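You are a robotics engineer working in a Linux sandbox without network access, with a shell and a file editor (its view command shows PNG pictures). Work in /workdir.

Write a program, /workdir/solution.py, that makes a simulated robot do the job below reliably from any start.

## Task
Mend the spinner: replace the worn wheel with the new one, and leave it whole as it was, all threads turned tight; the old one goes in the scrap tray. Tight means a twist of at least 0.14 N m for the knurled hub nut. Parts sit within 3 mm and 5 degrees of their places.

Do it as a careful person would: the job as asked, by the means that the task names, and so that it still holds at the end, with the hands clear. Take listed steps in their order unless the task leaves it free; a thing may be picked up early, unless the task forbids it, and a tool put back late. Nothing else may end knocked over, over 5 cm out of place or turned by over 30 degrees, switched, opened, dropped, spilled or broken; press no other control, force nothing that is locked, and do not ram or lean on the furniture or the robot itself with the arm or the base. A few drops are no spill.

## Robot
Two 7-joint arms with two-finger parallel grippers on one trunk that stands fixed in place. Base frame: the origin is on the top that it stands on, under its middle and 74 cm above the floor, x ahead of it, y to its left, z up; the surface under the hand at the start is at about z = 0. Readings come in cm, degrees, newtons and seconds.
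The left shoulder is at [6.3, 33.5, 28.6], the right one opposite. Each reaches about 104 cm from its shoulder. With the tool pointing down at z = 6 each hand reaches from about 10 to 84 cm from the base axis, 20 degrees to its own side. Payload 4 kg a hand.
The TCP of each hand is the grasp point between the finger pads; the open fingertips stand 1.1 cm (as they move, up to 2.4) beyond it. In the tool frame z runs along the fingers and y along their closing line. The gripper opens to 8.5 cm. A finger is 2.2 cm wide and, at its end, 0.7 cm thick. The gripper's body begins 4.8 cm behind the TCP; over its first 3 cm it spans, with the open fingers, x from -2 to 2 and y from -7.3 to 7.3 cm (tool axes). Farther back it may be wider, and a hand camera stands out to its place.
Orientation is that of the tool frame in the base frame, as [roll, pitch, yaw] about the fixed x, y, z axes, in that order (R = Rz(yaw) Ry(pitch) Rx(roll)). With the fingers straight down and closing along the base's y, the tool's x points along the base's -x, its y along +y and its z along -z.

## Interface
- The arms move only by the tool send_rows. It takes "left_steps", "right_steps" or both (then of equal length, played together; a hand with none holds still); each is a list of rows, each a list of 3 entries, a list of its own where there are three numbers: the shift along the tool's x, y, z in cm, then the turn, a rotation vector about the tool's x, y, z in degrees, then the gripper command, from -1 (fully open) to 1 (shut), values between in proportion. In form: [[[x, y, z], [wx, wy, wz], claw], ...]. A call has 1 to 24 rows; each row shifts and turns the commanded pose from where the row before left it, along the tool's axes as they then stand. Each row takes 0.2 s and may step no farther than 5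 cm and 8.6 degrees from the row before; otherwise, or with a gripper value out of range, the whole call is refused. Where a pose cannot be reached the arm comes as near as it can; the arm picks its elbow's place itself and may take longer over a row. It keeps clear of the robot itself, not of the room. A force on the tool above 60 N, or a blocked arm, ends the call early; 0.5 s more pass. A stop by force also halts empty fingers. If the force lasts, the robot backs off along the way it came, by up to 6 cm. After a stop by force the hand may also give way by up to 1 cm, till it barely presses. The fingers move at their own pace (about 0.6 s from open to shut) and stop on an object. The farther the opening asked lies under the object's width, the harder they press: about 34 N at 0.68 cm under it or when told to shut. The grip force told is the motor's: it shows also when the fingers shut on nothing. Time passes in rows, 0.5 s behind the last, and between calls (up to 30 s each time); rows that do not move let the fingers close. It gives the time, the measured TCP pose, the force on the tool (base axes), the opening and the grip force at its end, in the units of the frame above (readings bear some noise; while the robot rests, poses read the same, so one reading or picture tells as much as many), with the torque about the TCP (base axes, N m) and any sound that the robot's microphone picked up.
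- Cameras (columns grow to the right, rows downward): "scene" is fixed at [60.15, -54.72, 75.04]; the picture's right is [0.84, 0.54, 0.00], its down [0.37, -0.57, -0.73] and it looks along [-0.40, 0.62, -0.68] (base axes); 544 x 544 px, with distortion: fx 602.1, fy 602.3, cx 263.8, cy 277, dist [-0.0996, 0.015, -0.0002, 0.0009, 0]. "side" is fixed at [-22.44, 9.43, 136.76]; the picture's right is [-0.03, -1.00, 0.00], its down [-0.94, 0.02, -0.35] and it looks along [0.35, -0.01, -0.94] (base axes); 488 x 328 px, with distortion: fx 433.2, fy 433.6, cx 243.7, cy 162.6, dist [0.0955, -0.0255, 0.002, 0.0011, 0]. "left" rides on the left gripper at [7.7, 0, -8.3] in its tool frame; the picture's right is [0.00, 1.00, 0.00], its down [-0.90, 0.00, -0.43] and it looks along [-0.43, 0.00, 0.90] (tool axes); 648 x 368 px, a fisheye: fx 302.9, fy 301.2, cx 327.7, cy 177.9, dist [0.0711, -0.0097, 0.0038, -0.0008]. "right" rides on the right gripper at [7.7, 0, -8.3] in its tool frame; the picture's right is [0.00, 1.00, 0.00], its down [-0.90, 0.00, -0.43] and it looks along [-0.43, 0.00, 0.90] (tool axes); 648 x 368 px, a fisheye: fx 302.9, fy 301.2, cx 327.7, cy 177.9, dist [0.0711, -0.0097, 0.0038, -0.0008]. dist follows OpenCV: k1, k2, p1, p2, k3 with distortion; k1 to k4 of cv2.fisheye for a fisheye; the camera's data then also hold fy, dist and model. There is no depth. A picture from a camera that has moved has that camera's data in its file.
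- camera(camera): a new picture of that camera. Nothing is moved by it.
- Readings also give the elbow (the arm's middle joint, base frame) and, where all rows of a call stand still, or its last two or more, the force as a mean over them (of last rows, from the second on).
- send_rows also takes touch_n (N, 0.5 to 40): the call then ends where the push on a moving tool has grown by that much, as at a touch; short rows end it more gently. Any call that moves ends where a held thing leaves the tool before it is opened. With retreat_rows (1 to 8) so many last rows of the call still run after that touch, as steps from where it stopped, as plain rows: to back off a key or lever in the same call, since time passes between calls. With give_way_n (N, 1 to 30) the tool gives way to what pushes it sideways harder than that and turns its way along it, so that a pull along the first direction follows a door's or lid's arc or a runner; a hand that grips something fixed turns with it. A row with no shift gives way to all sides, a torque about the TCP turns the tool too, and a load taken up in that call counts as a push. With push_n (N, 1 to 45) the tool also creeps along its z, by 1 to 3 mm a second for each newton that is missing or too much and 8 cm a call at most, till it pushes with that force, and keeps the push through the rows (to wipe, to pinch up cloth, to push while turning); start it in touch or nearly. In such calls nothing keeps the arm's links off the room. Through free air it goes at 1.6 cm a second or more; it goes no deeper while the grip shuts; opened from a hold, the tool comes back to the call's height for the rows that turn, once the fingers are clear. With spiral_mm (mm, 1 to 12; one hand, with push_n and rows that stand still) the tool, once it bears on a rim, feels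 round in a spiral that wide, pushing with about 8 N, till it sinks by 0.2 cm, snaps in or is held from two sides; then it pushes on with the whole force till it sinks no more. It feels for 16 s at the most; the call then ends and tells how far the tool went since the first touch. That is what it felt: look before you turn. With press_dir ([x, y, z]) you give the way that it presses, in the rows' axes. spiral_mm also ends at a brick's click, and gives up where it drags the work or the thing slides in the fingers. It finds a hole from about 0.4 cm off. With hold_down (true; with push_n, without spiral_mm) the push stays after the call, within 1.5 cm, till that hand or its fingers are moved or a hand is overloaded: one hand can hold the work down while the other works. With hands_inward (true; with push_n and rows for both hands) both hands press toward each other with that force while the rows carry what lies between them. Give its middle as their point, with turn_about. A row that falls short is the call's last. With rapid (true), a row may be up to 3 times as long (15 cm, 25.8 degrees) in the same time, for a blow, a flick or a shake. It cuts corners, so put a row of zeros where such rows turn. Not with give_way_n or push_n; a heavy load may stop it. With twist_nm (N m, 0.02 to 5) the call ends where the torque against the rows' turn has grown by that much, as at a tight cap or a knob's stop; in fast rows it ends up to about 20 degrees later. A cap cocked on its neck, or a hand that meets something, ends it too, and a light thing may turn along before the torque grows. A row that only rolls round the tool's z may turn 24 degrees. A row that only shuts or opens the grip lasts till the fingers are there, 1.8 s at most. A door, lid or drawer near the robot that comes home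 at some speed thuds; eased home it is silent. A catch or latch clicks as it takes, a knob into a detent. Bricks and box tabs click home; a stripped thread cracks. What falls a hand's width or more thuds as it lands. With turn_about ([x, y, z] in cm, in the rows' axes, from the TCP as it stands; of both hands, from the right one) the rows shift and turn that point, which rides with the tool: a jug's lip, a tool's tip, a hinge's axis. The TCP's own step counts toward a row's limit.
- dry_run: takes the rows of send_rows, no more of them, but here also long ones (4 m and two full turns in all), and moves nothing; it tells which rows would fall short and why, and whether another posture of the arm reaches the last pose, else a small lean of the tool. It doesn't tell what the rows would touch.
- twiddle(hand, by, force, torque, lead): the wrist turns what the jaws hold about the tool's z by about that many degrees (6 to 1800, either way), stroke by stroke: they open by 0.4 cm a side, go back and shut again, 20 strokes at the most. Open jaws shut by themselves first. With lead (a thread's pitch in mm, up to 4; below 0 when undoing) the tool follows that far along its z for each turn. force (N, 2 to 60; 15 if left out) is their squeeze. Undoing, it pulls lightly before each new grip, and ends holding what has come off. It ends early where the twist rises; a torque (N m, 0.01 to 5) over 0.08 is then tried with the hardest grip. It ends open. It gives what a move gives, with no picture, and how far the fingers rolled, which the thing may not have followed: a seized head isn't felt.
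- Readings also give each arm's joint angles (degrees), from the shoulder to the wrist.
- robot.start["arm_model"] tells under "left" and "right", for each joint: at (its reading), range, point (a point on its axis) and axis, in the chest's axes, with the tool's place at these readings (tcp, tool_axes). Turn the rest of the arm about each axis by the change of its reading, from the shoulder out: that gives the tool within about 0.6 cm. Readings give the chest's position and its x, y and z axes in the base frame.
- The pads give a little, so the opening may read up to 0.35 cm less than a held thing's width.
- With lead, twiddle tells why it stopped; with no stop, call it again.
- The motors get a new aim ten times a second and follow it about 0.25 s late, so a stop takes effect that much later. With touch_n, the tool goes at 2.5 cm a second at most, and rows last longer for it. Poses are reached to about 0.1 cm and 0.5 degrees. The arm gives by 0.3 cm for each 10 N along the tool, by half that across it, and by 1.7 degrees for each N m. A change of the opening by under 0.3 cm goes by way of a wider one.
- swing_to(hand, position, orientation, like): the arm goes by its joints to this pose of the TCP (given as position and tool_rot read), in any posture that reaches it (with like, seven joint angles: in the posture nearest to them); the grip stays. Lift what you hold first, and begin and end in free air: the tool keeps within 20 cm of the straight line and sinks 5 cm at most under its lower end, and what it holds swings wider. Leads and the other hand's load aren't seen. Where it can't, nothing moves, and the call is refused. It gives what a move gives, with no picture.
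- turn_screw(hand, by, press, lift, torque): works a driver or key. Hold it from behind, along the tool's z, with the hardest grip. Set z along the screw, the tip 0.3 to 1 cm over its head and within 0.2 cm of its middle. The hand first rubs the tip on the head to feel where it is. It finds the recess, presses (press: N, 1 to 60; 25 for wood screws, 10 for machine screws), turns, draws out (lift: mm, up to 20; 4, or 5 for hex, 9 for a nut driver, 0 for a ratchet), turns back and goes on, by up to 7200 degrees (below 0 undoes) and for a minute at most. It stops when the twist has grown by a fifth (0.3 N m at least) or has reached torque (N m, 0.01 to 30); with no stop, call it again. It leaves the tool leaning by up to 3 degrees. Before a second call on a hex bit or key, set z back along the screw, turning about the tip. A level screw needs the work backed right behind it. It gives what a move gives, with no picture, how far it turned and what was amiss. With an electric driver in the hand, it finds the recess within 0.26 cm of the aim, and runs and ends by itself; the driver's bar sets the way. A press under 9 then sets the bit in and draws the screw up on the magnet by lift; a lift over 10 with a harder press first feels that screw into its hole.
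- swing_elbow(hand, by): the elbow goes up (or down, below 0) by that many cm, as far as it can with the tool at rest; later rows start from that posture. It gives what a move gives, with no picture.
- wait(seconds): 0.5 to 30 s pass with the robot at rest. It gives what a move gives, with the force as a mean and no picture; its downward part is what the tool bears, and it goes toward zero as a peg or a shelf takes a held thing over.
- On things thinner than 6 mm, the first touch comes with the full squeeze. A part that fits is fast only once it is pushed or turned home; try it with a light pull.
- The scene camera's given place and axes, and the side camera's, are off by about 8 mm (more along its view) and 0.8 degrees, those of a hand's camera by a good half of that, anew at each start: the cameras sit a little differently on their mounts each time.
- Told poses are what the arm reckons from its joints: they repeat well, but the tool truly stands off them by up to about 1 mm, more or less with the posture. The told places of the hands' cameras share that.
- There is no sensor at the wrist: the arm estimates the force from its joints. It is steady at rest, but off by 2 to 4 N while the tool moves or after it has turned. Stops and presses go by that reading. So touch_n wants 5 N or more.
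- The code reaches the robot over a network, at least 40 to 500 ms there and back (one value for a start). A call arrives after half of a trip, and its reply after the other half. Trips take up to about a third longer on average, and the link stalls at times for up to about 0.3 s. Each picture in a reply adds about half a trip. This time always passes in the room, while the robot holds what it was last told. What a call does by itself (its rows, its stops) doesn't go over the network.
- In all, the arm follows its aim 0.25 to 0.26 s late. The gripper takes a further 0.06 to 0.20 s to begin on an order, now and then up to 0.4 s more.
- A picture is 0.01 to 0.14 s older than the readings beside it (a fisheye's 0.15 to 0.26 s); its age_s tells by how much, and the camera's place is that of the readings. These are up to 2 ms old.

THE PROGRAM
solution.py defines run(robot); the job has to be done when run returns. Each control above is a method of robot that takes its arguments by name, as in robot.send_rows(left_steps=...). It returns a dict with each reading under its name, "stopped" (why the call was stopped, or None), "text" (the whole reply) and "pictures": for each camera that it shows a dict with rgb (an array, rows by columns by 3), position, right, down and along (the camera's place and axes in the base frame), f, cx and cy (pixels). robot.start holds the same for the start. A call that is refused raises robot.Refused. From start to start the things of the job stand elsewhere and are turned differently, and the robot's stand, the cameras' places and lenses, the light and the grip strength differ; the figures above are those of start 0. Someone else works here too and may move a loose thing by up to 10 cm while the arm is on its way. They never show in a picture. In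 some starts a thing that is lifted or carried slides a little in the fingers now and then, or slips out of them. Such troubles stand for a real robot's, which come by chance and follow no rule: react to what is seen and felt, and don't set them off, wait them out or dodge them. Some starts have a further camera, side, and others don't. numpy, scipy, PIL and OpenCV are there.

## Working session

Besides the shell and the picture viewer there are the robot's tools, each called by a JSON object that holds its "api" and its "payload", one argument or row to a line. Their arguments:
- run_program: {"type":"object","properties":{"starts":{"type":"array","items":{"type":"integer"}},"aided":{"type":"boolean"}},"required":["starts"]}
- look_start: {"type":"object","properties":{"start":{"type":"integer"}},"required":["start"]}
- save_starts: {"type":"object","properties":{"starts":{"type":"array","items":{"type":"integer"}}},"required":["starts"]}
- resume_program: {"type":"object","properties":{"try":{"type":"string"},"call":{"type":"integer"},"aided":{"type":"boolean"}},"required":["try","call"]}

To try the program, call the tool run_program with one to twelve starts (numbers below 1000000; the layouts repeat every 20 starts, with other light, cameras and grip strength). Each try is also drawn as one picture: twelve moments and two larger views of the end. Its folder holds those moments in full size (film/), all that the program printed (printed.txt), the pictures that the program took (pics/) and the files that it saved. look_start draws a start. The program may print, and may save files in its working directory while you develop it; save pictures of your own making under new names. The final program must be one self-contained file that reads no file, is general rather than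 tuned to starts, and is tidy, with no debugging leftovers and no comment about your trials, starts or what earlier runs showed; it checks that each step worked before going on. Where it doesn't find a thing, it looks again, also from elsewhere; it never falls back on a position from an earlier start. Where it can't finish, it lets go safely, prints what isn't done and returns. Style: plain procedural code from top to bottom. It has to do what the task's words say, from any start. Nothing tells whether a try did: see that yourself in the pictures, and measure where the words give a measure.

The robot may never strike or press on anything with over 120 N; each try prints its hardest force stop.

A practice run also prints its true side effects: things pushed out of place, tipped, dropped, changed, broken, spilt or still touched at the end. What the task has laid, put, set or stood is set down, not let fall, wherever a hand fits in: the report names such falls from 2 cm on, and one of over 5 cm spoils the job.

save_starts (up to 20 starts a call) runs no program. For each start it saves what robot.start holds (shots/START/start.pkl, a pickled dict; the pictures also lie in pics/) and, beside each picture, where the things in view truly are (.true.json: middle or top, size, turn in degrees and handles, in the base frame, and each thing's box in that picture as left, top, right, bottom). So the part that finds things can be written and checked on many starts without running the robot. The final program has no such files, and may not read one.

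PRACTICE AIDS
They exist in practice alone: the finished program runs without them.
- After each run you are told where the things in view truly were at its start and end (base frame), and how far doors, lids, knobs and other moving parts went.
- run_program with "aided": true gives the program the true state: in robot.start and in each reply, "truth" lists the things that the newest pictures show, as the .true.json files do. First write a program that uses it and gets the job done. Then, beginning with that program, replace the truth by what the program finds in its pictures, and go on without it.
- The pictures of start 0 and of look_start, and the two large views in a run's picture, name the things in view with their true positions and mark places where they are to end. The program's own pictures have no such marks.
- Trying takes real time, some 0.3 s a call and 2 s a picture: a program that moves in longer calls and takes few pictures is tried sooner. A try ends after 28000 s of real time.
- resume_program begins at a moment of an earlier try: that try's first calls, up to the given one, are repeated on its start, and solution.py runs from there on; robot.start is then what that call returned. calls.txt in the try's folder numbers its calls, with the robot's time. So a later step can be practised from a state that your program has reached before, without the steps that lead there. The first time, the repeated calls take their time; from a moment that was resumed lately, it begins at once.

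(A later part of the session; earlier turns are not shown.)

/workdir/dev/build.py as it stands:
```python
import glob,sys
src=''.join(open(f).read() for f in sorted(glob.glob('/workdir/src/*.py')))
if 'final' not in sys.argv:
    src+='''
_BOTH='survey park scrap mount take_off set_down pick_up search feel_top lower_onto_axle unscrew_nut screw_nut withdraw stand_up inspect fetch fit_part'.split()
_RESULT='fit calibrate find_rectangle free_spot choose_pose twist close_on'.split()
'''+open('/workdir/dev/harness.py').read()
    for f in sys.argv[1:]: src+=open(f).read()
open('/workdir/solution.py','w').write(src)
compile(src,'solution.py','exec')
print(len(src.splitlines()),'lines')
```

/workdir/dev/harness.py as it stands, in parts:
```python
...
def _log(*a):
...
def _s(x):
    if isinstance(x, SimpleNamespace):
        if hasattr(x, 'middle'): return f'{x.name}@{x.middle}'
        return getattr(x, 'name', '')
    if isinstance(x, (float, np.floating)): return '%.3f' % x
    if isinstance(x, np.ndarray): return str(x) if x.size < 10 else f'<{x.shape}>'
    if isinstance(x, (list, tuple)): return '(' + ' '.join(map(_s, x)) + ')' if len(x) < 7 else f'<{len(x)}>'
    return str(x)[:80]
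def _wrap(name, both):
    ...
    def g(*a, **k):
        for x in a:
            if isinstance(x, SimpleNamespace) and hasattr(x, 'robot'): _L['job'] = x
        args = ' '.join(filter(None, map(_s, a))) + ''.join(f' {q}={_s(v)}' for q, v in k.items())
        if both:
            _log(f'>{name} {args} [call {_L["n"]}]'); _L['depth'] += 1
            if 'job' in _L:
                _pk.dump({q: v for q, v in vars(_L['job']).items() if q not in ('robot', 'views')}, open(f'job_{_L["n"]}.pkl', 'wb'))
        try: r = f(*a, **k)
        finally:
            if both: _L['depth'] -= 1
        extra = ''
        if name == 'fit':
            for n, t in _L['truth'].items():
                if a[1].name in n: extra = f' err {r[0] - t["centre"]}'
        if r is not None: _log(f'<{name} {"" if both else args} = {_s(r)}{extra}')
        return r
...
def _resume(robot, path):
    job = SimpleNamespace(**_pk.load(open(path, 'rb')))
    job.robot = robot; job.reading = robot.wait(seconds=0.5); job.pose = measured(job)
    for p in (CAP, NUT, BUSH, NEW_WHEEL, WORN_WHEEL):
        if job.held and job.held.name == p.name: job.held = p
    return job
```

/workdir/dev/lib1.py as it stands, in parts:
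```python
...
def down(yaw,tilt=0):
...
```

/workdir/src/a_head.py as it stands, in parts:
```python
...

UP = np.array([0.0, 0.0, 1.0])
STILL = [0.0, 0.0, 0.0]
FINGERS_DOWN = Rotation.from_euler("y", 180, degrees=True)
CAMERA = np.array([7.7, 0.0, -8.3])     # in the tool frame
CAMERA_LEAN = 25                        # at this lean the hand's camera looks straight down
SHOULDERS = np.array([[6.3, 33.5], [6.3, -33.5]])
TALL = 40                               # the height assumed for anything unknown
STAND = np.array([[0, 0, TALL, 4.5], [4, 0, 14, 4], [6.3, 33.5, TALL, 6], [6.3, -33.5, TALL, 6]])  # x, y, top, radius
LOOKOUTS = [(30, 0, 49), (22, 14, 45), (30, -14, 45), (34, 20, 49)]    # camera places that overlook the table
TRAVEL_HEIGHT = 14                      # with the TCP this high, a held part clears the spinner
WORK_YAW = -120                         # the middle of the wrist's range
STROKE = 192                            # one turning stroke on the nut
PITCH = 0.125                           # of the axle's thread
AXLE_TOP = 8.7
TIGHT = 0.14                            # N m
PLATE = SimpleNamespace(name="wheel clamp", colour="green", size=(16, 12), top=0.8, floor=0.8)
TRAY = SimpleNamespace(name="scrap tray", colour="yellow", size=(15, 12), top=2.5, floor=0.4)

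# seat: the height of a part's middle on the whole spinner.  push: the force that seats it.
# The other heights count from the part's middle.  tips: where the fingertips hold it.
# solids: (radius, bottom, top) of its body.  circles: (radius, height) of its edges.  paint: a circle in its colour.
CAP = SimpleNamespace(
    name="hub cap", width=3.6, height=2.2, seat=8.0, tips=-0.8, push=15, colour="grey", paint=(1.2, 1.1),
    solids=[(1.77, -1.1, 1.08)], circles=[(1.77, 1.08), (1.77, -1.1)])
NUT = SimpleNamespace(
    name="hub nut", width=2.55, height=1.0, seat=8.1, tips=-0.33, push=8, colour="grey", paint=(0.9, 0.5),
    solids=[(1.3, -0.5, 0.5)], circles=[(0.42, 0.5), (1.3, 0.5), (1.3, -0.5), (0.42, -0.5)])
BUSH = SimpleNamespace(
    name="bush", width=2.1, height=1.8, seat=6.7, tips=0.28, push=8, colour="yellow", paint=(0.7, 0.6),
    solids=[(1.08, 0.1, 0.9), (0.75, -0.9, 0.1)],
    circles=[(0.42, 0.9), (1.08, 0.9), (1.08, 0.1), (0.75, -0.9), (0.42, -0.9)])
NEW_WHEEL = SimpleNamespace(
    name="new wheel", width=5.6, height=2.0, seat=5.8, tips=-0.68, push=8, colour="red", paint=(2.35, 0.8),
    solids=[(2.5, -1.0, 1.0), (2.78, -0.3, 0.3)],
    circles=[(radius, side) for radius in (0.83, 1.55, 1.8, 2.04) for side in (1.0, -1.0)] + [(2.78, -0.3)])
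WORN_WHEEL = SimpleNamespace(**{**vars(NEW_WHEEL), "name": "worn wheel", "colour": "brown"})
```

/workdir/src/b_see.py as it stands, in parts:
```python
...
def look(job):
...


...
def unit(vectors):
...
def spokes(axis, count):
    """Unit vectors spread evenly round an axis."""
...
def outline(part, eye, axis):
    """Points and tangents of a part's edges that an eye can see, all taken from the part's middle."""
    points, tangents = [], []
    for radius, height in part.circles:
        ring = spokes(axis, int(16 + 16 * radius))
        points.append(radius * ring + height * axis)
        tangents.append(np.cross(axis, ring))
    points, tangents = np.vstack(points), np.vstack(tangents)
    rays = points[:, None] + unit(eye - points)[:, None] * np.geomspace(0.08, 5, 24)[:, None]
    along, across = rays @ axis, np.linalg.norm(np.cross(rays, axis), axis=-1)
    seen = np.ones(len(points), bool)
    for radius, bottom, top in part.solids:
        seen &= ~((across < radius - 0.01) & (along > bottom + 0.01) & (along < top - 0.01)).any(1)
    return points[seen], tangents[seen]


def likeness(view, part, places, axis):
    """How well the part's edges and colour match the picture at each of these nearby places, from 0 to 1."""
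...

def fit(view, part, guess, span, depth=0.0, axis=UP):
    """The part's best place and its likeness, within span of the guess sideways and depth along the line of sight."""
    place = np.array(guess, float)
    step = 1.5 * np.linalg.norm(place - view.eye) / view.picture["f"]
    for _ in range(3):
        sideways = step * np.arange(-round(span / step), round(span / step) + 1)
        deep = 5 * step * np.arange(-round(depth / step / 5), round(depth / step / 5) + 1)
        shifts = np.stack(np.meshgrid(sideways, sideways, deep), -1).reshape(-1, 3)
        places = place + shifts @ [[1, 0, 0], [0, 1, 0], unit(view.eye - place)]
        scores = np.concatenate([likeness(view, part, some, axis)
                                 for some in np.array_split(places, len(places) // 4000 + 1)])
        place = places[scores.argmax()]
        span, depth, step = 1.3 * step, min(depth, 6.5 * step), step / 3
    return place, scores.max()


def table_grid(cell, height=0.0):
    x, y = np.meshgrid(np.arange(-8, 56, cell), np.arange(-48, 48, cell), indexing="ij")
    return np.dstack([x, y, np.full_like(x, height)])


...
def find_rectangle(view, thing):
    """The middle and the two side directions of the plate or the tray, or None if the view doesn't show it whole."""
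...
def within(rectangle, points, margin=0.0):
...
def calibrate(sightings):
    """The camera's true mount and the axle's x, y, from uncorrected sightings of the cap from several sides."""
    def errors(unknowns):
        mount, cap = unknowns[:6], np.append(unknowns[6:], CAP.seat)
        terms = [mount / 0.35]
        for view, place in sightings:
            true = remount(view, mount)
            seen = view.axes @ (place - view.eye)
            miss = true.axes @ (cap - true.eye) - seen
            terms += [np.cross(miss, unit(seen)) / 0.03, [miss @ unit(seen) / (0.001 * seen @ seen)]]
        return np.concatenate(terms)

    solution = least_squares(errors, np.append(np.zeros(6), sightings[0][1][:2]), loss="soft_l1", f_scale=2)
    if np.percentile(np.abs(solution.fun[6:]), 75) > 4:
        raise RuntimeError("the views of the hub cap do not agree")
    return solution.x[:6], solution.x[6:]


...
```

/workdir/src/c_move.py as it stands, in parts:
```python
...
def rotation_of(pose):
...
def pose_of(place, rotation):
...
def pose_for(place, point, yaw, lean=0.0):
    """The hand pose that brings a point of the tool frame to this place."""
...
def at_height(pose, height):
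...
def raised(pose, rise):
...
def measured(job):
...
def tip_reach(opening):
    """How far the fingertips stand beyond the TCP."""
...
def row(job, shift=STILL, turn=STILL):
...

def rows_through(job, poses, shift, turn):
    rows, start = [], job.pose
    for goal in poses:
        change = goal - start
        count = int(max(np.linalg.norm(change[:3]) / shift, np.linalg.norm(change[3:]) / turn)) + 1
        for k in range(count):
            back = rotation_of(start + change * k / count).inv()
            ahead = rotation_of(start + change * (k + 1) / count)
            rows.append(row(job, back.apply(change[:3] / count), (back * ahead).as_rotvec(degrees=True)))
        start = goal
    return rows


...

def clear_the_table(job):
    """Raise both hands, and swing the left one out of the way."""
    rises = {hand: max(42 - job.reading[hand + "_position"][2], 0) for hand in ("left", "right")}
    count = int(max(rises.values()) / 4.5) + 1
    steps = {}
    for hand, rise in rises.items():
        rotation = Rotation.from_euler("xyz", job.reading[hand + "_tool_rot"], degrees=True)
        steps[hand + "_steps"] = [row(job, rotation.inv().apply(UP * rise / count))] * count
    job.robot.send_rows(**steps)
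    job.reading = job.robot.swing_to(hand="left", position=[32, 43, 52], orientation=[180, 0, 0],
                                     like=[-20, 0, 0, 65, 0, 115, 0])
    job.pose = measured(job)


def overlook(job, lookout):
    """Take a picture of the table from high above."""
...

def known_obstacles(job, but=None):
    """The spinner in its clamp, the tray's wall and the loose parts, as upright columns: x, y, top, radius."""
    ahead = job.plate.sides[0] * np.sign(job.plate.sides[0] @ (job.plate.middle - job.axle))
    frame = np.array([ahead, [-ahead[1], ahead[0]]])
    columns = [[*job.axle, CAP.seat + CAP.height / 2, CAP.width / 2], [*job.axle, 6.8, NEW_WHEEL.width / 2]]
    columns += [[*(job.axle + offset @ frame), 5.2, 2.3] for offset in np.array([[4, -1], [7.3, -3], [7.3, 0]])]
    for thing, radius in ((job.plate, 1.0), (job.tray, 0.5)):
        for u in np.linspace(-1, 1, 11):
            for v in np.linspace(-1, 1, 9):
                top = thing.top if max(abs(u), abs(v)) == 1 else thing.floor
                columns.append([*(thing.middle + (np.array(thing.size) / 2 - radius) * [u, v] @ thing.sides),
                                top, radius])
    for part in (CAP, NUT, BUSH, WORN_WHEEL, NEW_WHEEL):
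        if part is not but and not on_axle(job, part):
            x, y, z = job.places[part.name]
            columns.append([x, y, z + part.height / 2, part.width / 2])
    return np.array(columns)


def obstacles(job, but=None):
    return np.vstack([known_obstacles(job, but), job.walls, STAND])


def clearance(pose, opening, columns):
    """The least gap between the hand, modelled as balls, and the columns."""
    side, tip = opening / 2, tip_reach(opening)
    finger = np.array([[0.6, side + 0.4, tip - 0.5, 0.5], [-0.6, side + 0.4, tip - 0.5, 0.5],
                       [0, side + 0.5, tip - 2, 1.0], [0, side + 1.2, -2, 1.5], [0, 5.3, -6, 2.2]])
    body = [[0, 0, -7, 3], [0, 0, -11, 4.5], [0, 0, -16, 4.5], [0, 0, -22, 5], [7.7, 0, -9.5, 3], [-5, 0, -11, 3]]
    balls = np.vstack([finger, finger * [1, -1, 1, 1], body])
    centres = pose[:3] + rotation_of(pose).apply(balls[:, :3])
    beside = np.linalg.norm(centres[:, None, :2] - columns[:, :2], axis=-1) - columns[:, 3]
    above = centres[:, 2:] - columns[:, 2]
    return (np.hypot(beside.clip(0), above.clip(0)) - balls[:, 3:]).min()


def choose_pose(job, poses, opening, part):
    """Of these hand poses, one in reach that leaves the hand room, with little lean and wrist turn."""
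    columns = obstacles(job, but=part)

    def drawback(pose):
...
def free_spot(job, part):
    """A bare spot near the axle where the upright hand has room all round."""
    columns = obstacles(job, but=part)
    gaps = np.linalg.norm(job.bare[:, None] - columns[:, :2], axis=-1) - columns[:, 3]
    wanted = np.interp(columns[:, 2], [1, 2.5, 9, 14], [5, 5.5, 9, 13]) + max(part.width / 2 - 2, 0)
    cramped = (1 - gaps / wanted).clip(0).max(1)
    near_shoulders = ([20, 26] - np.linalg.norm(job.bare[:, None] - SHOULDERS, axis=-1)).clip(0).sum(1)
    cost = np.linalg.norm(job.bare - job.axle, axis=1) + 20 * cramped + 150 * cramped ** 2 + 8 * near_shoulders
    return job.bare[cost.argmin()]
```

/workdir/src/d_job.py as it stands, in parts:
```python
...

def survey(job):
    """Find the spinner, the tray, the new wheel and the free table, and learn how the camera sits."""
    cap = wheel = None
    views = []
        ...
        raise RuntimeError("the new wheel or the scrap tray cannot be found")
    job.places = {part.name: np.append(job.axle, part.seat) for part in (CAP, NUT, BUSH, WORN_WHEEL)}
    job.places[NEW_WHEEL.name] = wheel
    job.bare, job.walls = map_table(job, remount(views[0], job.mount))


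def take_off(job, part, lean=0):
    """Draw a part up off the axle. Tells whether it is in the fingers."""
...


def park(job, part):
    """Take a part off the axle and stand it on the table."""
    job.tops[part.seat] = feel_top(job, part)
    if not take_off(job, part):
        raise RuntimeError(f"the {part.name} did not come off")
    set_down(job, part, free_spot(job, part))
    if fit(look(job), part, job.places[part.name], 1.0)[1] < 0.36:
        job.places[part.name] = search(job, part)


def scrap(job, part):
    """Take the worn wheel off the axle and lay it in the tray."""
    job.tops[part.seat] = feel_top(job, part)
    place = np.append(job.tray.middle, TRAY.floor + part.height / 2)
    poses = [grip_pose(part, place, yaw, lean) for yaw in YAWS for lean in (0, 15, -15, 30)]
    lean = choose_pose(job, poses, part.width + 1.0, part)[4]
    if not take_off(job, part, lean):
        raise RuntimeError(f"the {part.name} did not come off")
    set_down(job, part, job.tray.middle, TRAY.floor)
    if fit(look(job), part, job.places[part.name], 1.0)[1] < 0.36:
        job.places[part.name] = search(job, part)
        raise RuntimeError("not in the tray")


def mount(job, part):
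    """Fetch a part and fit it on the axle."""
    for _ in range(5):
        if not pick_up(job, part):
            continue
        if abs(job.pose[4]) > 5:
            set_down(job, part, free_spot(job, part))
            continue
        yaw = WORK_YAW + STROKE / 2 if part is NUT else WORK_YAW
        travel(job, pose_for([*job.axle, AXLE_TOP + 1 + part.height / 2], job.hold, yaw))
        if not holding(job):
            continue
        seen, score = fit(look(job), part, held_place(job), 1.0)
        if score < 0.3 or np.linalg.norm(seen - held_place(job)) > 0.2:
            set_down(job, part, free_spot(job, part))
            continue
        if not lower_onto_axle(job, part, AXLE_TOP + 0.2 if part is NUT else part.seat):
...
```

View /workdir/pics/a.png

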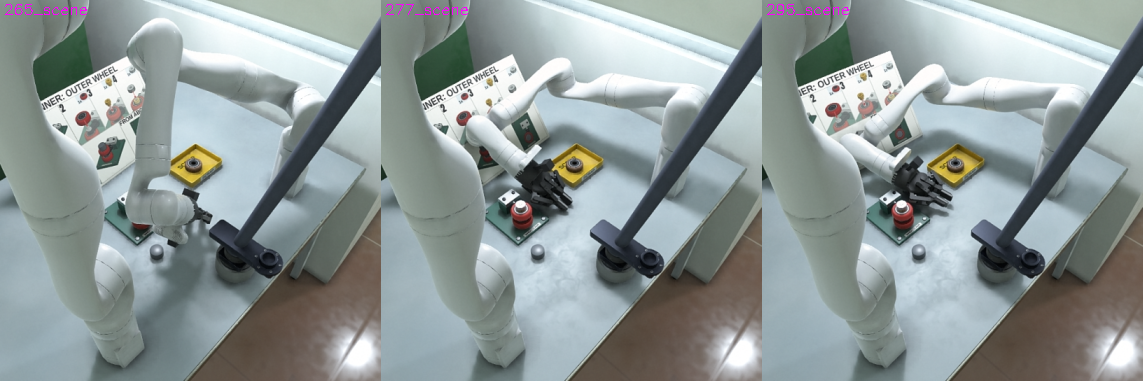

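```bash
cd /workdir && python - <<'EOF'
s=open('src/a_head.py').read()
a=s.index('UP = np.array')
s=s[:a]+'''UP = np.array([0.0, 0.0, 1.0])
STILL = (0.0, 0.0, 0.0)
FINGERS_DOWN = Rotation.from_euler("y", 180, degrees=True)
CAMERA = np.array([7.7, 0.0, -8.3])     # in the tool frame
WRIST = np.array([0.0, 0.0, -31.0])     # in the tool frame
CAMERA_LEAN = 25                        # at this lean the hand's camera looks straight down
SHOULDERS = np.array([[6.3, 33.5, 28.6], [6.3, -33.5, 28.6]])
STAND = np.array([[0, 0, 40, 4.5], [4, 0, 14, 4], [6.3, 33.5, 40, 6], [6.3, -33.5, 40, 6]])   # x, y, top, radius
TALL = 28                               # the height assumed for anything unknown
LOOKOUTS = [(30, 0, 49), (22, 14, 45), (30, -14, 45), (34, 20, 49)]    # camera places that overlook the table
TRAVEL_HEIGHT = 14                      # with the TCP this high, a held part clears the spinner
WORK_YAW = -120                         # the middle of the wrist's range
YAWS = range(WORK_YAW - 120, WORK_YAW + 136, 15)
LEANS = range(-45, 46, 15)
PLAY = 1.2                              # how much wider than a part the fingers open
STROKE = 192                            # one turning stroke on the nut
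PITCH = 0.125                           # of the axle's thread
AXLE_TOP = 8.7
TIGHT = 0.2                             # N m; above the 0.14 asked for, as the reading is noisy
PLATE = SimpleNamespace(name="wheel clamp", colour="green", size=(16, 12), top=0.8, floor=0.8)
TRAY = SimpleNamespace(name="scrap tray", colour="yellow", size=(15, 12), top=2.5, floor=0.4)

# seat: the height of a part's middle on the whole spinner.  push: the force that seats it.
# bite: how far the fingertips reach past the middle of the solid that they hold.  two_way: it has no upper side.
# solids: (radius, bottom, top) of its body.  circles: (radius, height) of its edges.  paint: a circle in its colour.
CAP = SimpleNamespace(
    name="hub cap", width=3.6, height=2.2, seat=8.0, push=15, bite=0.8, two_way=False, colour="grey", paint=(1.2, 1.1),
    solids=[(1.77, -1.1, 1.08)], circles=[(1.77, 1.08), (1.77, -1.1), (1.5, -1.1)])
NUT = SimpleNamespace(
    name="hub nut", width=2.6, height=1.0, seat=8.1, push=6, bite=0.33, two_way=True, colour="grey", paint=(0.9, 0.5),
    solids=[(1.3, -0.5, 0.5)], circles=[(0.42, 0.5), (1.3, 0.5), (1.3, -0.5), (0.42, -0.5)])
BUSH = SimpleNamespace(
    name="bush", width=2.15, height=1.8, seat=6.7, push=8, bite=0.25, two_way=False, colour="yellow", paint=(0.7, 0.6),
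    solids=[(1.08, 0.1, 0.9), (0.75, -0.9, 0.1)],
    circles=[(0.42, 0.9), (1.08, 0.9), (1.08, 0.1), (0.75, -0.9), (0.42, -0.9)])
NEW_WHEEL = SimpleNamespace(
    name="new wheel", width=5.6, height=2.0, seat=5.8, push=8, bite=0.68, two_way=True, colour="red", paint=(2.35, 0.8),
    solids=[(2.78, -0.3, 0.3), (2.5, -1.0, 1.0)],
    circles=[(radius, side) for radius in (0.83, 1.55, 1.8, 2.04) for side in (1.0, -1.0)] + [(2.78, 0.0)])
WORN_WHEEL = SimpleNamespace(**{**vars(NEW_WHEEL), "name": "worn wheel", "colour": "brown"})
PARTS = (CAP, NUT, BUSH, WORN_WHEEL, NEW_WHEEL)


class Slipped(Exception):
    """A part is no longer in the fingers, or not where it was left."""


class Stuck(Exception):
    """The job cannot go on."""
'''
open('src/a_head.py','w').write(s)

s=open('src/b_see.py').read()
s=s.replace('''        tangents.append(np.cross(axis, ring))
''','''        tangents.append(np.cross(axis, ring))
    flank = np.cross(axis, unit(eye))
    for radius, bottom, top in part.solids:
        for height in np.linspace(bottom, top, int(5 * (top - bottom) * np.linalg.norm(flank)) + 1)[1:-1]:
            points += [height * axis + radius * unit(flank), height * axis - radius * unit(flank)]
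            tangents += [axis, axis]
''')
a=s.index('def fit(');b=s.index('def table_grid')
s=s[:a]+'''def fit(views, part, guess, span, depth=0.0, axis=UP):
    """The part's best place and its likeness in the two views that show it best, or in the only one.

    The place lies within span of the guess sideways, and within depth along the first view's line of sight.
    """
    place, eye = np.array(guess, float), views[0].eye
    step = 1.5 * np.linalg.norm(place - eye) / views[0].picture["f"] * np.array([1, 1, 1.5 if views[1:] else 5])
    reach = np.array([span, span, depth])
    for _ in range(3):
        counts = np.round(reach / step)
        shifts = step * np.stack(np.meshgrid(*(np.arange(-n, n + 1) for n in counts)), -1).reshape(-1, 3)
        places = place + shifts @ [[1, 0, 0], [0, 1, 0], unit(eye - place)]
        scores = np.sort([likeness(view, part, places, axis) for view in views], axis=0)[-2:].mean(0)
        place = places[scores.argmax()]
        reach, step = np.minimum(reach, step), step / 3
    return place, scores.max()


'''+s[b:]
s=s.replace('fit(view,','fit([view],').replace('RuntimeError','Stuck')
s+='''

def ground_at(job, places):
    return np.maximum(within(job.plate, places) * PLATE.floor, within(job.tray, places) * TRAY.floor)


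def half_height(part, axis):
    return abs(axis[2]) * part.height / 2 + np.linalg.norm(axis[:2]) * part.width / 2


def resting_axes(part):
    """The ways in which a part can come to rest: upright, on its side at any heading, or upside down."""
    return [UP, *spokes(UP, 16)[:8]] if part.two_way else [UP, *spokes(UP, 16), -UP]


def suspects(job, view, part, around, radius):
    """Up to four places near a spot where the picture looks most like the part, however it lies."""
    step = view.eye[2] / 150
    tile = step * np.stack(np.meshgrid(range(-15, 15), range(-15, 15), 0), -1).reshape(-1, 3)
    found = []
    for middle in table_grid(30 * step).reshape(-1, 3):
        if np.linalg.norm(middle[:2] - around[:2]) > radius or np.linalg.norm(job.table - middle[:2], axis=1).min() > 6:
            continue
        for axis in resting_axes(part):
            places = middle + tile + np.outer(ground_at(job, middle + tile) + half_height(part, axis), UP)
            scores = likeness(view, part, places, axis)
            found.append((scores.max(), places[scores.argmax()]))
            if scores.max() < 0.1:
                break
    best = []
    for score, place in sorted(found, key=lambda pair: -pair[0]):
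        if score > 0.25 and len(best) < 4 and all(np.linalg.norm(place - other) > 2 for other in best):
            best.append(place)
    return best


def make_out(job, views, part, guess):
    """The likeness, place and axis with which the part best explains several views of a suspect place."""
    def attempt(start, span, depth, axis):
        place, score = fit(views, part, start, span, depth, axis)
        sunk = ground_at(job, place) + half_height(part, axis) - place[2]
        return score - 0.3 * max(sunk - 0.3, 0), place, axis

    sight = unit(views[0].eye - guess)
    best = max((attempt(guess + 4 * sight, 0.4, 5, axis) for axis in resting_axes(part)), key=lambda found: found[0])
    for nudge in (0.3, 0.2, 0.12, 0.06) if best[0] > 0.3 else ():
        _, place, axis = best
        near = [attempt(place, 0.2, 0.3, unit(axis + nudge * spoke)) for spoke in spokes(axis, 6)]
        best = max([best] + near, key=lambda found: found[0])
    return best
'''
open('src/b_see.py','w').write(s)

s=open('src/c_move.py').read()
a=s.index('def rows_through');b=s.index('def clear_the_table')
s=s[:a]+'''def rows_through(job, poses, shift, turn=8.0, ease=False):
    """Rows from the commanded pose through these poses, in steps no longer than shift and turn."""
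    path = [job.pose]
    for goal in poses:
        change = goal - path[-1]
        count = int(max(np.linalg.norm(change[:3]) / shift, np.linalg.norm(change[3:]) / turn)) + 1
        path += list(np.linspace(path[-1], goal, count + 1)[1:])
    if ease:
        path[-1:] = [path[-1] + left * (path[-2] - path[-1]) for left in (0.4, 0.1, 0, 0)]
    rows = []
    for start, goal in zip(path, path[1:]):
        back = rotation_of(start).inv()
        rows.append(row(job, back.apply(goal[:3] - start[:3]), (back * rotation_of(goal)).as_rotvec(degrees=True)))
    return rows


def roll_rows(job, degrees, step=16):
    """Rows that roll the hand about its fingers, clockwise as seen from above."""
    count = int(abs(degrees) / step) + 1
    return [row(job, turn=[0, 0, degrees / count])] * count


def send(job, rows, **options):
    """Play rows and keep track of the commanded pose, from which the next rows count. Returns why they stopped."""
    for first in range(0, len(rows), 24):
        batch = rows[first:first + 24]
        place, rotation = job.pose[:3], rotation_of(job.pose)
        for shift, turn, _ in batch:
            place, rotation = place + rotation.apply(shift), rotation * Rotation.from_rotvec(turn, degrees=True)
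        job.reading = job.robot.send_rows(right_steps=batch, **options)
        cut_short = job.reading["stopped"] or "push_n" in options or "out of reach" in job.reading["text"]
        job.pose = measured(job) if cut_short else pose_of(place, rotation)
        if job.held and job.reading["right_gripper_width"] < 0.5:
            job.places[job.held.part.name], job.held = held_place(job), None
            raise Slipped
        if job.reading["stopped"]:
            return job.reading["stopped"]
    return None


def move(job, *poses, step=4.0):
    """Go through these poses in free air and come to rest."""
    stopped = send(job, rows_through(job, poses, step, ease=True))
    job.pose = (job.pose + measured(job)) / 2
    if stopped or np.linalg.norm(measured(job)[:3] - poses[-1][:3]) > 1.5:
        raise Stuck(f"the hand did not get where it was sent ({stopped or 'out of reach'})")


def route(job, goal):
    """The way to a pose: straight if it is near, else up, across and down."""
    if np.linalg.norm(goal[:2] - job.pose[:2]) < 1.5 and np.abs(goal[3:] - job.pose[3:]).max() < 5:
        return [at_height(goal, max(goal[2], job.pose[2])), goal]
    return [at_height(pose, max(pose[2], TRAVEL_HEIGHT)) for pose in (job.pose, goal)] + [goal]


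def travel(job, goal):
    move(job, *route(job, goal))


def reachable(job, goal):
    return "fall short" not in job.robot.dry_run(right_steps=rows_through(job, route(job, goal), 10.0, 25.0))["text"]


def set_opening(job, opening):
    job.opening = opening
    send(job, [row(job)])


def feel_down(job, height, beyond=0.0, step=0.25):
    """Lower the TCP to this height, or a little beyond, till something bears it. Returns how far above it ended."""
    for _ in range(4):
        before = job.pose[2]
        stopped = send(job, rows_through(job, [at_height(job.pose, height - beyond)], step), touch_n=5.5)
        if not stopped or job.pose[2] < height + 0.12 or before - job.pose[2] < 0.12:
            break
    return measured(job)[2] - height


'''+s[b:]
a=s.index('def known_obstacles')
s=s[:a]+'''def known_obstacles(job, but=None):
    """The clamp, the spinner's parts and the tray, as upright columns: x, y, top, radius."""
    ahead = job.plate.sides[0] * np.sign(job.plate.sides[0] @ (job.plate.middle - job.axle))
    clamp = np.array([[0, 0, AXLE_TOP, 0.4], [0, 0, 4, 2.8], [4, -1, 4.6, 1.5], [7.3, -3, 5.2, 2.2], [7.3, 0, 5.2, 2.2]])
    clamp[:, :2] = job.axle + clamp[:, :2] @ [ahead, [-ahead[1], ahead[0]]]
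    columns = list(clamp)
    for thing, radius in ((job.plate, 0.8), (job.tray, 0.4)):
        corner = np.array(thing.size) / 2 - radius
        for u in np.linspace(-1, 1, 13):
            for v in np.linspace(-1, 1, 11):
                top = thing.top if max(abs(u), abs(v)) == 1 else thing.floor
                columns.append([*(thing.middle + corner * [u, v] @ thing.sides), top, radius])
    for part in PARTS:
        if part is not but:
            columns.append([*(job.places[part.name] + half_height(part, job.axes[part.name]) * UP), part.width / 2])
    return np.array(columns)


def obstacles(job, but):
    return np.vstack([known_obstacles(job, but), job.walls, STAND])


def clearance(pose, opening, columns):
    """The least gap between the hand, modelled as balls, and the columns that reach above its fingertips."""
    side, tip = opening / 2, tip_reach(opening)
    finger = np.array([[0.65, side + 0.35, tip - 0.45, 0.45], [-0.65, side + 0.35, tip - 0.45, 0.45],
                       [0, side + 0.4, tip - 2, 1.0], [0, side + 1.2, -2, 1.5], [0, 5.3, -6, 2.2]])
    body = [[0, 0, -7, 3], [0, 0, -11, 4.5], [0, 0, -17, 4.5], [0, 0, -23, 4.5], [*WRIST, 7],
            [7.7, 0, -10, 2.7], [-5, 0, -11, 2.5]]
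    balls = np.vstack([finger, finger * [1, -1, 1, 1], body])
    centres = pose[:3] + rotation_of(pose).apply(balls[:, :3])
    columns = columns[columns[:, 2] > centres[:, 2].min() - 0.5]
    beside = np.linalg.norm(centres[:, None, :2] - columns[:, :2], axis=-1) - columns[:, 3]
    above = centres[:, 2:] - columns[:, 2]
    return (np.hypot(beside.clip(0), above.clip(0)) - balls[:, 3:]).min(initial=10)


def drawback(pose, opening, columns):
    """How much speaks against a pose: little room, a wrist cramped by the shoulder or turned far from its middle."""
    room = clearance(pose, opening, columns)
    stretch = np.linalg.norm(pose[:3] + rotation_of(pose).apply(WRIST) - SHOULDERS[1])
    return max(2 - room, 0) + 60 * max(0.25 - room, 0) + 5 * max(26 - stretch, 0) + ((pose[3] - WORK_YAW) / 100) ** 2


def choose_pose(job, poses, opening, part, cost=lambda pose: abs(pose[4]) / 5):
    """Of these hand poses, the one in reach with the least drawback and cost."""
    columns = obstacles(job, part)
    for pose in sorted(poses, key=lambda pose: drawback(pose, opening, columns) + cost(pose)):
        if reachable(job, pose):
            return pose
    raise Stuck(f"no hand pose in reach serves for the {part.name}")


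def free_spots(job, part):
    """Bare spots near the axle where the upright hand has room all round; the best first."""
    columns = obstacles(job, part)
    gaps = np.linalg.norm(job.table[:, None] - columns[:, :2], axis=-1) - columns[:, 3]
    wanted = np.interp(columns[:, 2], [1, 2.5, 9, 14], [5, 5.5, 10, 13]) + max(part.width / 2 - 2, 0)
    cramped = (1 - gaps / wanted).clip(0).max(1)
    near_shoulders = ([20, 26] - np.linalg.norm(job.table[:, None] - SHOULDERS[:, :2], axis=-1)).clip(0).sum(1)
    cost = np.linalg.norm(job.table - job.axle, axis=1) + 20 * cramped + 150 * cramped ** 2 + 8 * near_shoulders
    spots = []
    for _ in range(4):
        spots.append(job.table[cost.argmin()])
        cost[np.linalg.norm(job.table - spots[-1], axis=1) < 7] = np.inf
    return spots
'''
open('src/c_move.py','w').write(s)

s=open('src/d_job.py').read()
a=s.index('def survey');b=s.index('def take_off')
survey=s[a:b].replace('RuntimeError','Stuck').replace('fit(view,','fit([view],').replace('job.bare','job.table')
survey=survey.replace('''for part in (CAP, NUT, BUSH, WORN_WHEEL)}
''','''for part in PARTS}
    job.axes = {part.name: UP for part in PARTS}
''')
s='''

# ---------------------------------------------------------------- finding a part again

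def look_round(job, part, spot, radius):
    """Look at a spot from three sides. If the part is near it, note how it lies and tell so."""
    views = []
    job.opening = 8.5
    for side in (WORK_YAW + 90, WORK_YAW, WORK_YAW - 90):
        poses = [pose_for([*spot[:2], 1], [3, 0, distance], side + aside, lean)
                 for distance in (14, 20) for aside in (-30, 0, 30) for lean in (0, 15, -15)]
        travel(job, choose_pose(job, poses, job.opening, part,
                                lambda pose: pose[2] / 2 + abs(pose[3] - side) / 15 + abs(pose[4]) / 5))
        views.append(look(job))
    found = []
    for first in range(3):
        for place in suspects(job, views[first], part, spot, radius):
            found.append(make_out(job, views[first:] + views[:first], part, place))
        score, place, axis = max(found, key=lambda one: one[0], default=(0, None, None))
        if score > (0.5, 0.45, 0.38)[first]:
            job.places[part.name], job.axes[part.name] = place, settled(part, axis)
            return True
    return False


def settled(part, axis):
    """A measured axis, made exactly upright or level where it nearly is."""
    if part.two_way and axis[2] < 0:
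        axis = -axis
    if abs(axis[2]) > 0.985:
        return np.sign(axis[2]) * UP
    return unit(axis * [1, 1, 0]) if abs(axis[2]) < 0.22 else axis


def search(job, part):
    """Find a part that has slipped or been moved: near where it was last, then all over the table."""
    if look_round(job, part, job.places[part.name], 17):
        return
    visited = []
    for lookout in LOOKOUTS:
        for place in suspects(job, overlook(job, lookout), part, job.axle, 80) + [job.axle]:
            if all(np.linalg.norm(place[:2] - other) > 4 for other in visited):
                visited.append(place[:2])
                if look_round(job, part, place, 10):
                    return
    raise Stuck(f"the {part.name} cannot be found")


def see_again(job, part):
    """Measure the place of a part just under the hand. Returns how far that is from where it was thought to be."""
    place = job.places[part.name]
    job.places[part.name], score = fit([look(job)], part, place, 1.5, axis=job.axes[part.name])
    if score < 0.36:
        raise Slipped
    return np.linalg.norm(job.places[part.name] - place)


# ---------------------------------------------------------------- taking and leaving a part

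def on_axle(job, part):
    place = job.places[part.name]
    return np.linalg.norm(place[:2] - job.axle) < 0.5 and place[2] > 4


def pinch(part, axis):
    """The width of the solid by which a part is held, and the way from the part's middle to that of the solid."""
    radius, bottom, top = part.solids[-1 if axis[2] < -0.7 else 0]
    return 2 * radius, (bottom + top) / 2 * axis


def off_ground(pose, opening, ground):
    """The pose, raised if a corner of the fingers would touch the ground."""
    corners = rotation_of(pose).apply([[side, 0, tip_reach(opening)] for side in (-1.1, 1.1)])
    return raised(pose, max(ground + 0.1 - pose[2] - corners[:, 2].min(), 0))


def grip_pose(part, place, axis, yaw, lean):
    width, offset = pinch(part, axis)
    pose = pose_for(place + offset, [0, 0, tip_reach(width) - part.bite], yaw, lean)
    return off_ground(pose, width, place[2] - half_height(part, axis))


def grip_poses(part, place, axis):
    """All hand poses in which the fingers close across the part's axis."""
    heading = np.degrees(np.arctan2(axis[1], axis[0]))
    yaws = YAWS if abs(axis[2]) == 1 else np.arange(YAWS[0] + (heading - YAWS[0]) % 180, YAWS[-1], 180)
    return [grip_pose(part, place, axis, yaw, lean) for yaw in yaws for lean in LEANS]


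def righting(part, pose, axis):
    """For a part taken in this pose: the lean at which to set it down, and the quarter turns it then still lacks."""
    x, _, z = rotation_of(pose).inv().apply(axis)
    lean = np.degrees(np.arctan2(x, -z))
    if part.two_way:
        lean = (lean + 90) % 180 - 90
    lacking = int(np.ceil((abs(lean) - LEANS[-1] - 2) / 90))
    return lean - 90 * np.sign(lean) * lacking, lacking


def held_place(job):
    pose = measured(job)
    return pose[:3] + rotation_of(pose).apply(job.held.point)


def close_on(job, part):
    """Shut the fingers and note how the part lies in them. Tells whether they closed on it."""
    axis = job.axes[part.name]
    lean, lacking = righting(part, job.pose, axis)
    set_opening(job, 0)
    pose, width = measured(job), job.reading["right_gripper_width"]
    back = rotation_of(pose).inv()
    if abs(width - pinch(part, axis)[0]) < 0.35:
        job.held = SimpleNamespace(part=part, width=width, lean=lean, lacking=lacking, axis=back.apply(axis),
                                   point=back.apply(job.places[part.name] - pose[:3]) * [1, 0, 1])
    return job.held is not None


def seen_in_hand(job):
    """Where the camera sees the held part, in the tool frame."""
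    pose = measured(job)
    place, _ = fit([look(job)], job.held.part, held_place(job), 1.0, axis=rotation_of(pose).apply(job.held.axis))
    return rotation_of(pose).inv().apply(place - pose[:3])


def let_go(job, part):
    """Open the fingers and raise them clear of the part."""
    if job.held:
        job.places[part.name] = held_place(job)
        job.axes[part.name] = settled(part, rotation_of(job.pose).apply(job.held.axis))
    job.held = None
    set_opening(job, part.width + PLAY)
    move(job, raised(job.pose, 2 * half_height(part, job.axes[part.name]) + 1), step=1.5)


def reach_round(job, part, lean):
    """Bring the open fingers round a part, if possible so that it will stand upright at this lean."""
    place, axis = job.places[part.name], job.axes[part.name]

    def cost(pose):
        upright_at, lacking = righting(part, pose, axis)
        return 15 * lacking + min(abs(upright_at - lean), 20) / 4 + abs(pose[4]) / 15

    job.opening = part.width + PLAY
    pose = choose_pose(job, grip_poses(part, place, axis), job.opening, part, cost)
    above = raised(pose, 2 * half_height(part, axis) + 1)
    while above[2] < TRAVEL_HEIGHT and clearance(above, job.opening, obstacles(job, part)) < 0.8:
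        above = raised(above, 1)
    travel(job, above)
    if not on_axle(job, part):
        if see_again(job, part) > 0.8:
            return False
        pose = grip_pose(part, job.places[part.name], axis, *pose[3:5])
        move(job, at_height(pose, above[2]))
    return feel_down(job, pose[2], step=0.4) < 0.2


def take(job, part, lean):
    """Take a part from the axle or from wherever it lies. Tells whether it is in the fingers."""
    threaded = on_axle(job, part)
    if threaded and part is NUT:
        unscrew_nut(job)
    elif not reach_round(job, part, lean):
        return False
    if not close_on(job, part):
        let_go(job, part)
        raise Slipped
    if threaded:
        move(job, raised(job.pose, max(AXLE_TOP + 0.8 + part.height / 2 - held_place(job)[2], 0)), step=0.4)
    return True


def set_down(job, part, spot):
    """Carry the held part to a spot and leave it there. Tells whether there was room."""
    held, ground = job.held, ground_at(job, spot)
    place = np.append(spot, ground + (part.width if held.lacking == 1 else part.height) / 2)
    columns = obstacles(job, part)

    def next_grip(pose):
        if held.lacking != 1:
            return 0
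        axis = settled(part, rotation_of(pose).apply(held.axis))
        return min(drawback(grip, part.width + PLAY, columns) + 15 * righting(part, grip, axis)[1]
                   for grip in grip_poses(part, place, axis))

    poses = [off_ground(pose_for(place, held.point, yaw, held.lean), held.width, ground) for yaw in YAWS]
    pose = choose_pose(job, poses, part.width + PLAY, part, next_grip)
    travel(job, raised(pose, 3.0))
    if feel_down(job, pose[2] + 0.5, step=0.5) > 0.25:
        return False
    feel_down(job, pose[2], beyond=0.6, step=0.12)
    let_go(job, part)
    job.places[part.name][2] = place[2]
    see_again(job, part)
    return True


# ---------------------------------------------------------------- the nut's thread

def regrip_nut(job, yaw):
    """Open the fingers, roll back to this yaw, and line up with the nut."""
    job.opening, job.held = NUT.width + PLAY, None
    send(job, [row(job)] + roll_rows(job, job.pose[3] - yaw))
    move(job, grip_pose(NUT, job.places[NUT.name], UP, yaw, 0))


def turn_nut(job, degrees, step=16, **options):
    """Grip the nut, turn it, and note its new height. Returns why the turn stopped early, if it did."""
    job.opening, before = 0, job.pose[3]
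    stopped = send(job, [row(job)] + roll_rows(job, degrees, step) + [row(job)], **options)
    if job.reading["right_gripper_width"] < NUT.width - 0.35:
        let_go(job, NUT)
        raise Slipped
    height = job.places[NUT.name][2] + PITCH * (job.pose[3] - before) / 360
    job.places[NUT.name] = np.append(job.axle, np.clip(height, NUT.seat, AXLE_TOP + 0.2))
    return stopped


def nut_is_free(job):
    """Tell by a light pull whether the gripped nut is off its thread. If so, it is left lifted a little."""
    before = measured(job)[2]
    send(job, [row(job, [0, 0, -0.25])])
    return measured(job)[2] - before > 0.13 and not send(job, [row(job, [0, 0, -0.15])] * 3, touch_n=6)


def unscrew_nut(job):
    """Undo the nut stroke by stroke until it follows a light pull."""
    job.opening = NUT.width + PLAY
    pose = grip_pose(NUT, job.places[NUT.name], UP, WORK_YAW - STROKE / 2, 0)
    travel(job, raised(pose, 2))
    feel_down(job, pose[2], step=0.4)
    for _ in range(30):
        turn_nut(job, -STROKE)
        before = measured(job)[2]
        if nut_is_free(job):
            job.places[NUT.name][2] += measured(job)[2] - before
            return
        regrip_nut(job, pose[3])
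    raise Stuck("the hub nut does not come off")


def screw_nut(job):
    """Turn the nut, held on the start of its thread, until it bears the twist asked for. Tells whether it does."""
    yaw = job.pose[3]
    job.places[NUT.name] = held_place(job)
    turn_nut(job, STROKE, push_n=5)
    if nut_is_free(job):
        return False
    for _ in range(22):
        regrip_nut(job, yaw)
        if turn_nut(job, STROKE, twist_nm=TIGHT + 0.05) or job.places[NUT.name][2] <= NUT.seat:
            regrip_nut(job, WORK_YAW + 30)
            turn_nut(job, 60, step=6)
            regrip_nut(job, WORK_YAW + 30)
            if "twist" in (turn_nut(job, 60, step=3, twist_nm=TIGHT) or "").replace("torque", "twist"):
                return True
    raise Stuck("the hub nut does not turn tight")


# ---------------------------------------------------------------- the steps

'''+survey+'''def park(job, part):
    """Leave the held part on a free spot of the table. Tells whether it stands upright."""
    for spot in free_spots(job, part):
        if set_down(job, part, spot):
            return job.axes[part.name][2] == 1
    raise Stuck(f"there is no room to set the {part.name} down")


def in_tray(job, part):
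    """Look for the tray anew, and tell whether the part is seen in it."""
    for lookout in LOOKOUTS:
        view = overlook(job, lookout)
        tray = find_rectangle(view, TRAY)
        if tray:
            job.tray = tray
            place, score = fit([view], part, [*tray.middle, TRAY.floor + part.height / 2], 5)
            return score > 0.3 and within(tray, place, -part.width / 2 + 0.5)
    raise Stuck("the scrap tray cannot be found")


def scrap(job, part):
    """Lay the held part in the scrap tray. Tells whether it lies there."""
    if not set_down(job, part, job.tray.middle):
        park(job, part)
    return in_tray(job, part)


def tray_lean(job, part):
    """The lean that the hand needs to reach into the tray."""
    place = np.append(job.tray.middle, TRAY.floor + part.height / 2)
    return choose_pose(job, grip_poses(part, place, UP), part.width + PLAY, part)[4]


def lower_onto_axle(job, part):
    """Lower the held part over the axle, feeling round where it catches. Tells whether it got to its height."""
    goal = job.pose[2] + (AXLE_TOP + 0.2 if part is NUT else part.seat) - held_place(job)[2]
    for _ in range(4):
        if feel_down(job, goal, beyond=0.3) < 0.17:
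            send(job, [row(job)] * 3, push_n=part.push)
            return True
        send(job, [row(job)] * 2, push_n=part.push, spiral_mm=4)
    return False


def seated(job, part):
    """Feel, with the fingertips astride the axle, whether the part's top is where it belongs."""
    job.opening = max(part.width / 2 - 0.3, 1.3)
    pose = pose_for([*job.axle, part.seat + part.height / 2], [0, 0, tip_reach(job.opening)], job.pose[3])
    move(job, at_height(pose, job.pose[2]))
    proud = feel_down(job, pose[2], beyond=0.5, step=0.3)
    if proud < -0.25:
        raise Slipped
    job.places[part.name] = np.append(job.axle, part.seat + proud)
    return proud < 0.13


def mount(job, part):
    """Fit the held part on the axle; one that has slid in the fingers is set down instead. Tells whether it sits."""
    at_first = seen_in_hand(job)
    yaw = WORK_YAW + STROKE / 2 if part is NUT else WORK_YAW
    travel(job, pose_for([*job.axle, AXLE_TOP + 1 + part.height / 2], job.held.point, yaw))
    slid = np.linalg.norm(seen_in_hand(job) - at_first) > 0.1 or np.linalg.norm(at_first - job.held.point) > 0.3
    if slid or not lower_onto_axle(job, part) or (part is NUT and not screw_nut(job)):
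        move(job, at_height(job.pose, TRAVEL_HEIGHT), step=0.5)
        park(job, part)
        return False
    let_go(job, part)
    return seated(job, part)


def bring(job, part, deliver):
    """Take a part and deliver it, beginning again whenever it slips, has been moved or needs a better grip."""
    for _ in range(12):
        try:
            lean = tray_lean(job, part) if deliver is scrap else 0
            if not take(job, part, lean):
                continue
            if deliver is not park and (job.held.lacking or abs(job.held.lean - lean) > 3):
                park(job, part)
            elif deliver(job, part):
                return
        except Slipped:
            move(job, at_height(job.pose, max(job.pose[2], TRAVEL_HEIGHT)))
            search(job, part)
    raise Stuck(f"the {part.name} could not be brought to its place")


def withdraw(job):
    """Stand down whatever is still held, and take the hand clear."""
    held, job.held = job.held, None
    if held:
        feel_down(job, 2.0)
    set_opening(job, min(job.reading["right_gripper_width"] + PLAY, 8.5))
    send(job, rows_through(job, [at_height(job.pose, max(job.pose[2], 25))], 2.0))


def run(robot):
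    job = SimpleNamespace(robot=robot, reading=robot.start, opening=8.5, held=None, mount=np.zeros(6),
                          plate=None, tray=None)
    job.pose = measured(job)
    steps = [("take off", park, CAP), ("take off", park, NUT), ("take off", park, BUSH), ("scrap", scrap, WORN_WHEEL),
             ("fit", mount, NEW_WHEEL), ("fit", mount, BUSH), ("screw on", mount, NUT), ("fit", mount, CAP)]
    try:
        clear_the_table(job)
        survey(job)
        while steps:
            _, deliver, part = steps[0]
            bring(job, part, deliver)
            steps.pop(0)
            if not steps and not in_tray(job, WORN_WHEEL):
                steps.append(("scrap", scrap, WORN_WHEEL))
        print("The spinner is mended and the worn wheel lies in the scrap tray.")
    except (Stuck, robot.Refused) as trouble:
        print(f"Stopped: {trouble}.")
        print("Not done: " + ", ".join(f"{verb} the {part.name}" for verb, _, part in steps) + ".")
    withdraw(job)
'''
open('src/d_job.py','w').write(s)
s=open('dev/build.py').read()
import re
s=re.sub(r"_BOTH='.*'\.split","_BOTH='survey bring park scrap mount take search look_round seated lower_onto_axle unscrew_nut screw_nut withdraw'.split",s)
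s=re.sub(r"_RESULT='.*'\.split","_RESULT='fit calibrate find_rectangle choose_pose seen_in_hand suspects make_out'.split",s)
open('dev/build.py','w').write(s)
s=open('dev/harness.py').read()
s=s.replace("        if name == 'fit':\n","        if name == 'fit':\n            if len(a[0]) > 1: return r\n")
s=s.replace("    return str(x)[:80]","    if callable(x): return x.__name__\n    return str(x)[:80]")
s=s.replace("        try: r = f(*a, **k)\n","        try: r = f(*a, **k)\n        except Slipped:\n            _log('SLIPPED in', name); raise\n")
s=s.replace("if job.held and job.held.name == p.name: job.held = p","if job.held and job.held.part.name == p.name: job.held.part = p")
open('dev/harness.py','w').write(s)
EOF
python dev/build.py; python -m pyflakes solution.py 2>&1 | head
```

```text
1023 lines
python3.13: No module named pyflakes
```

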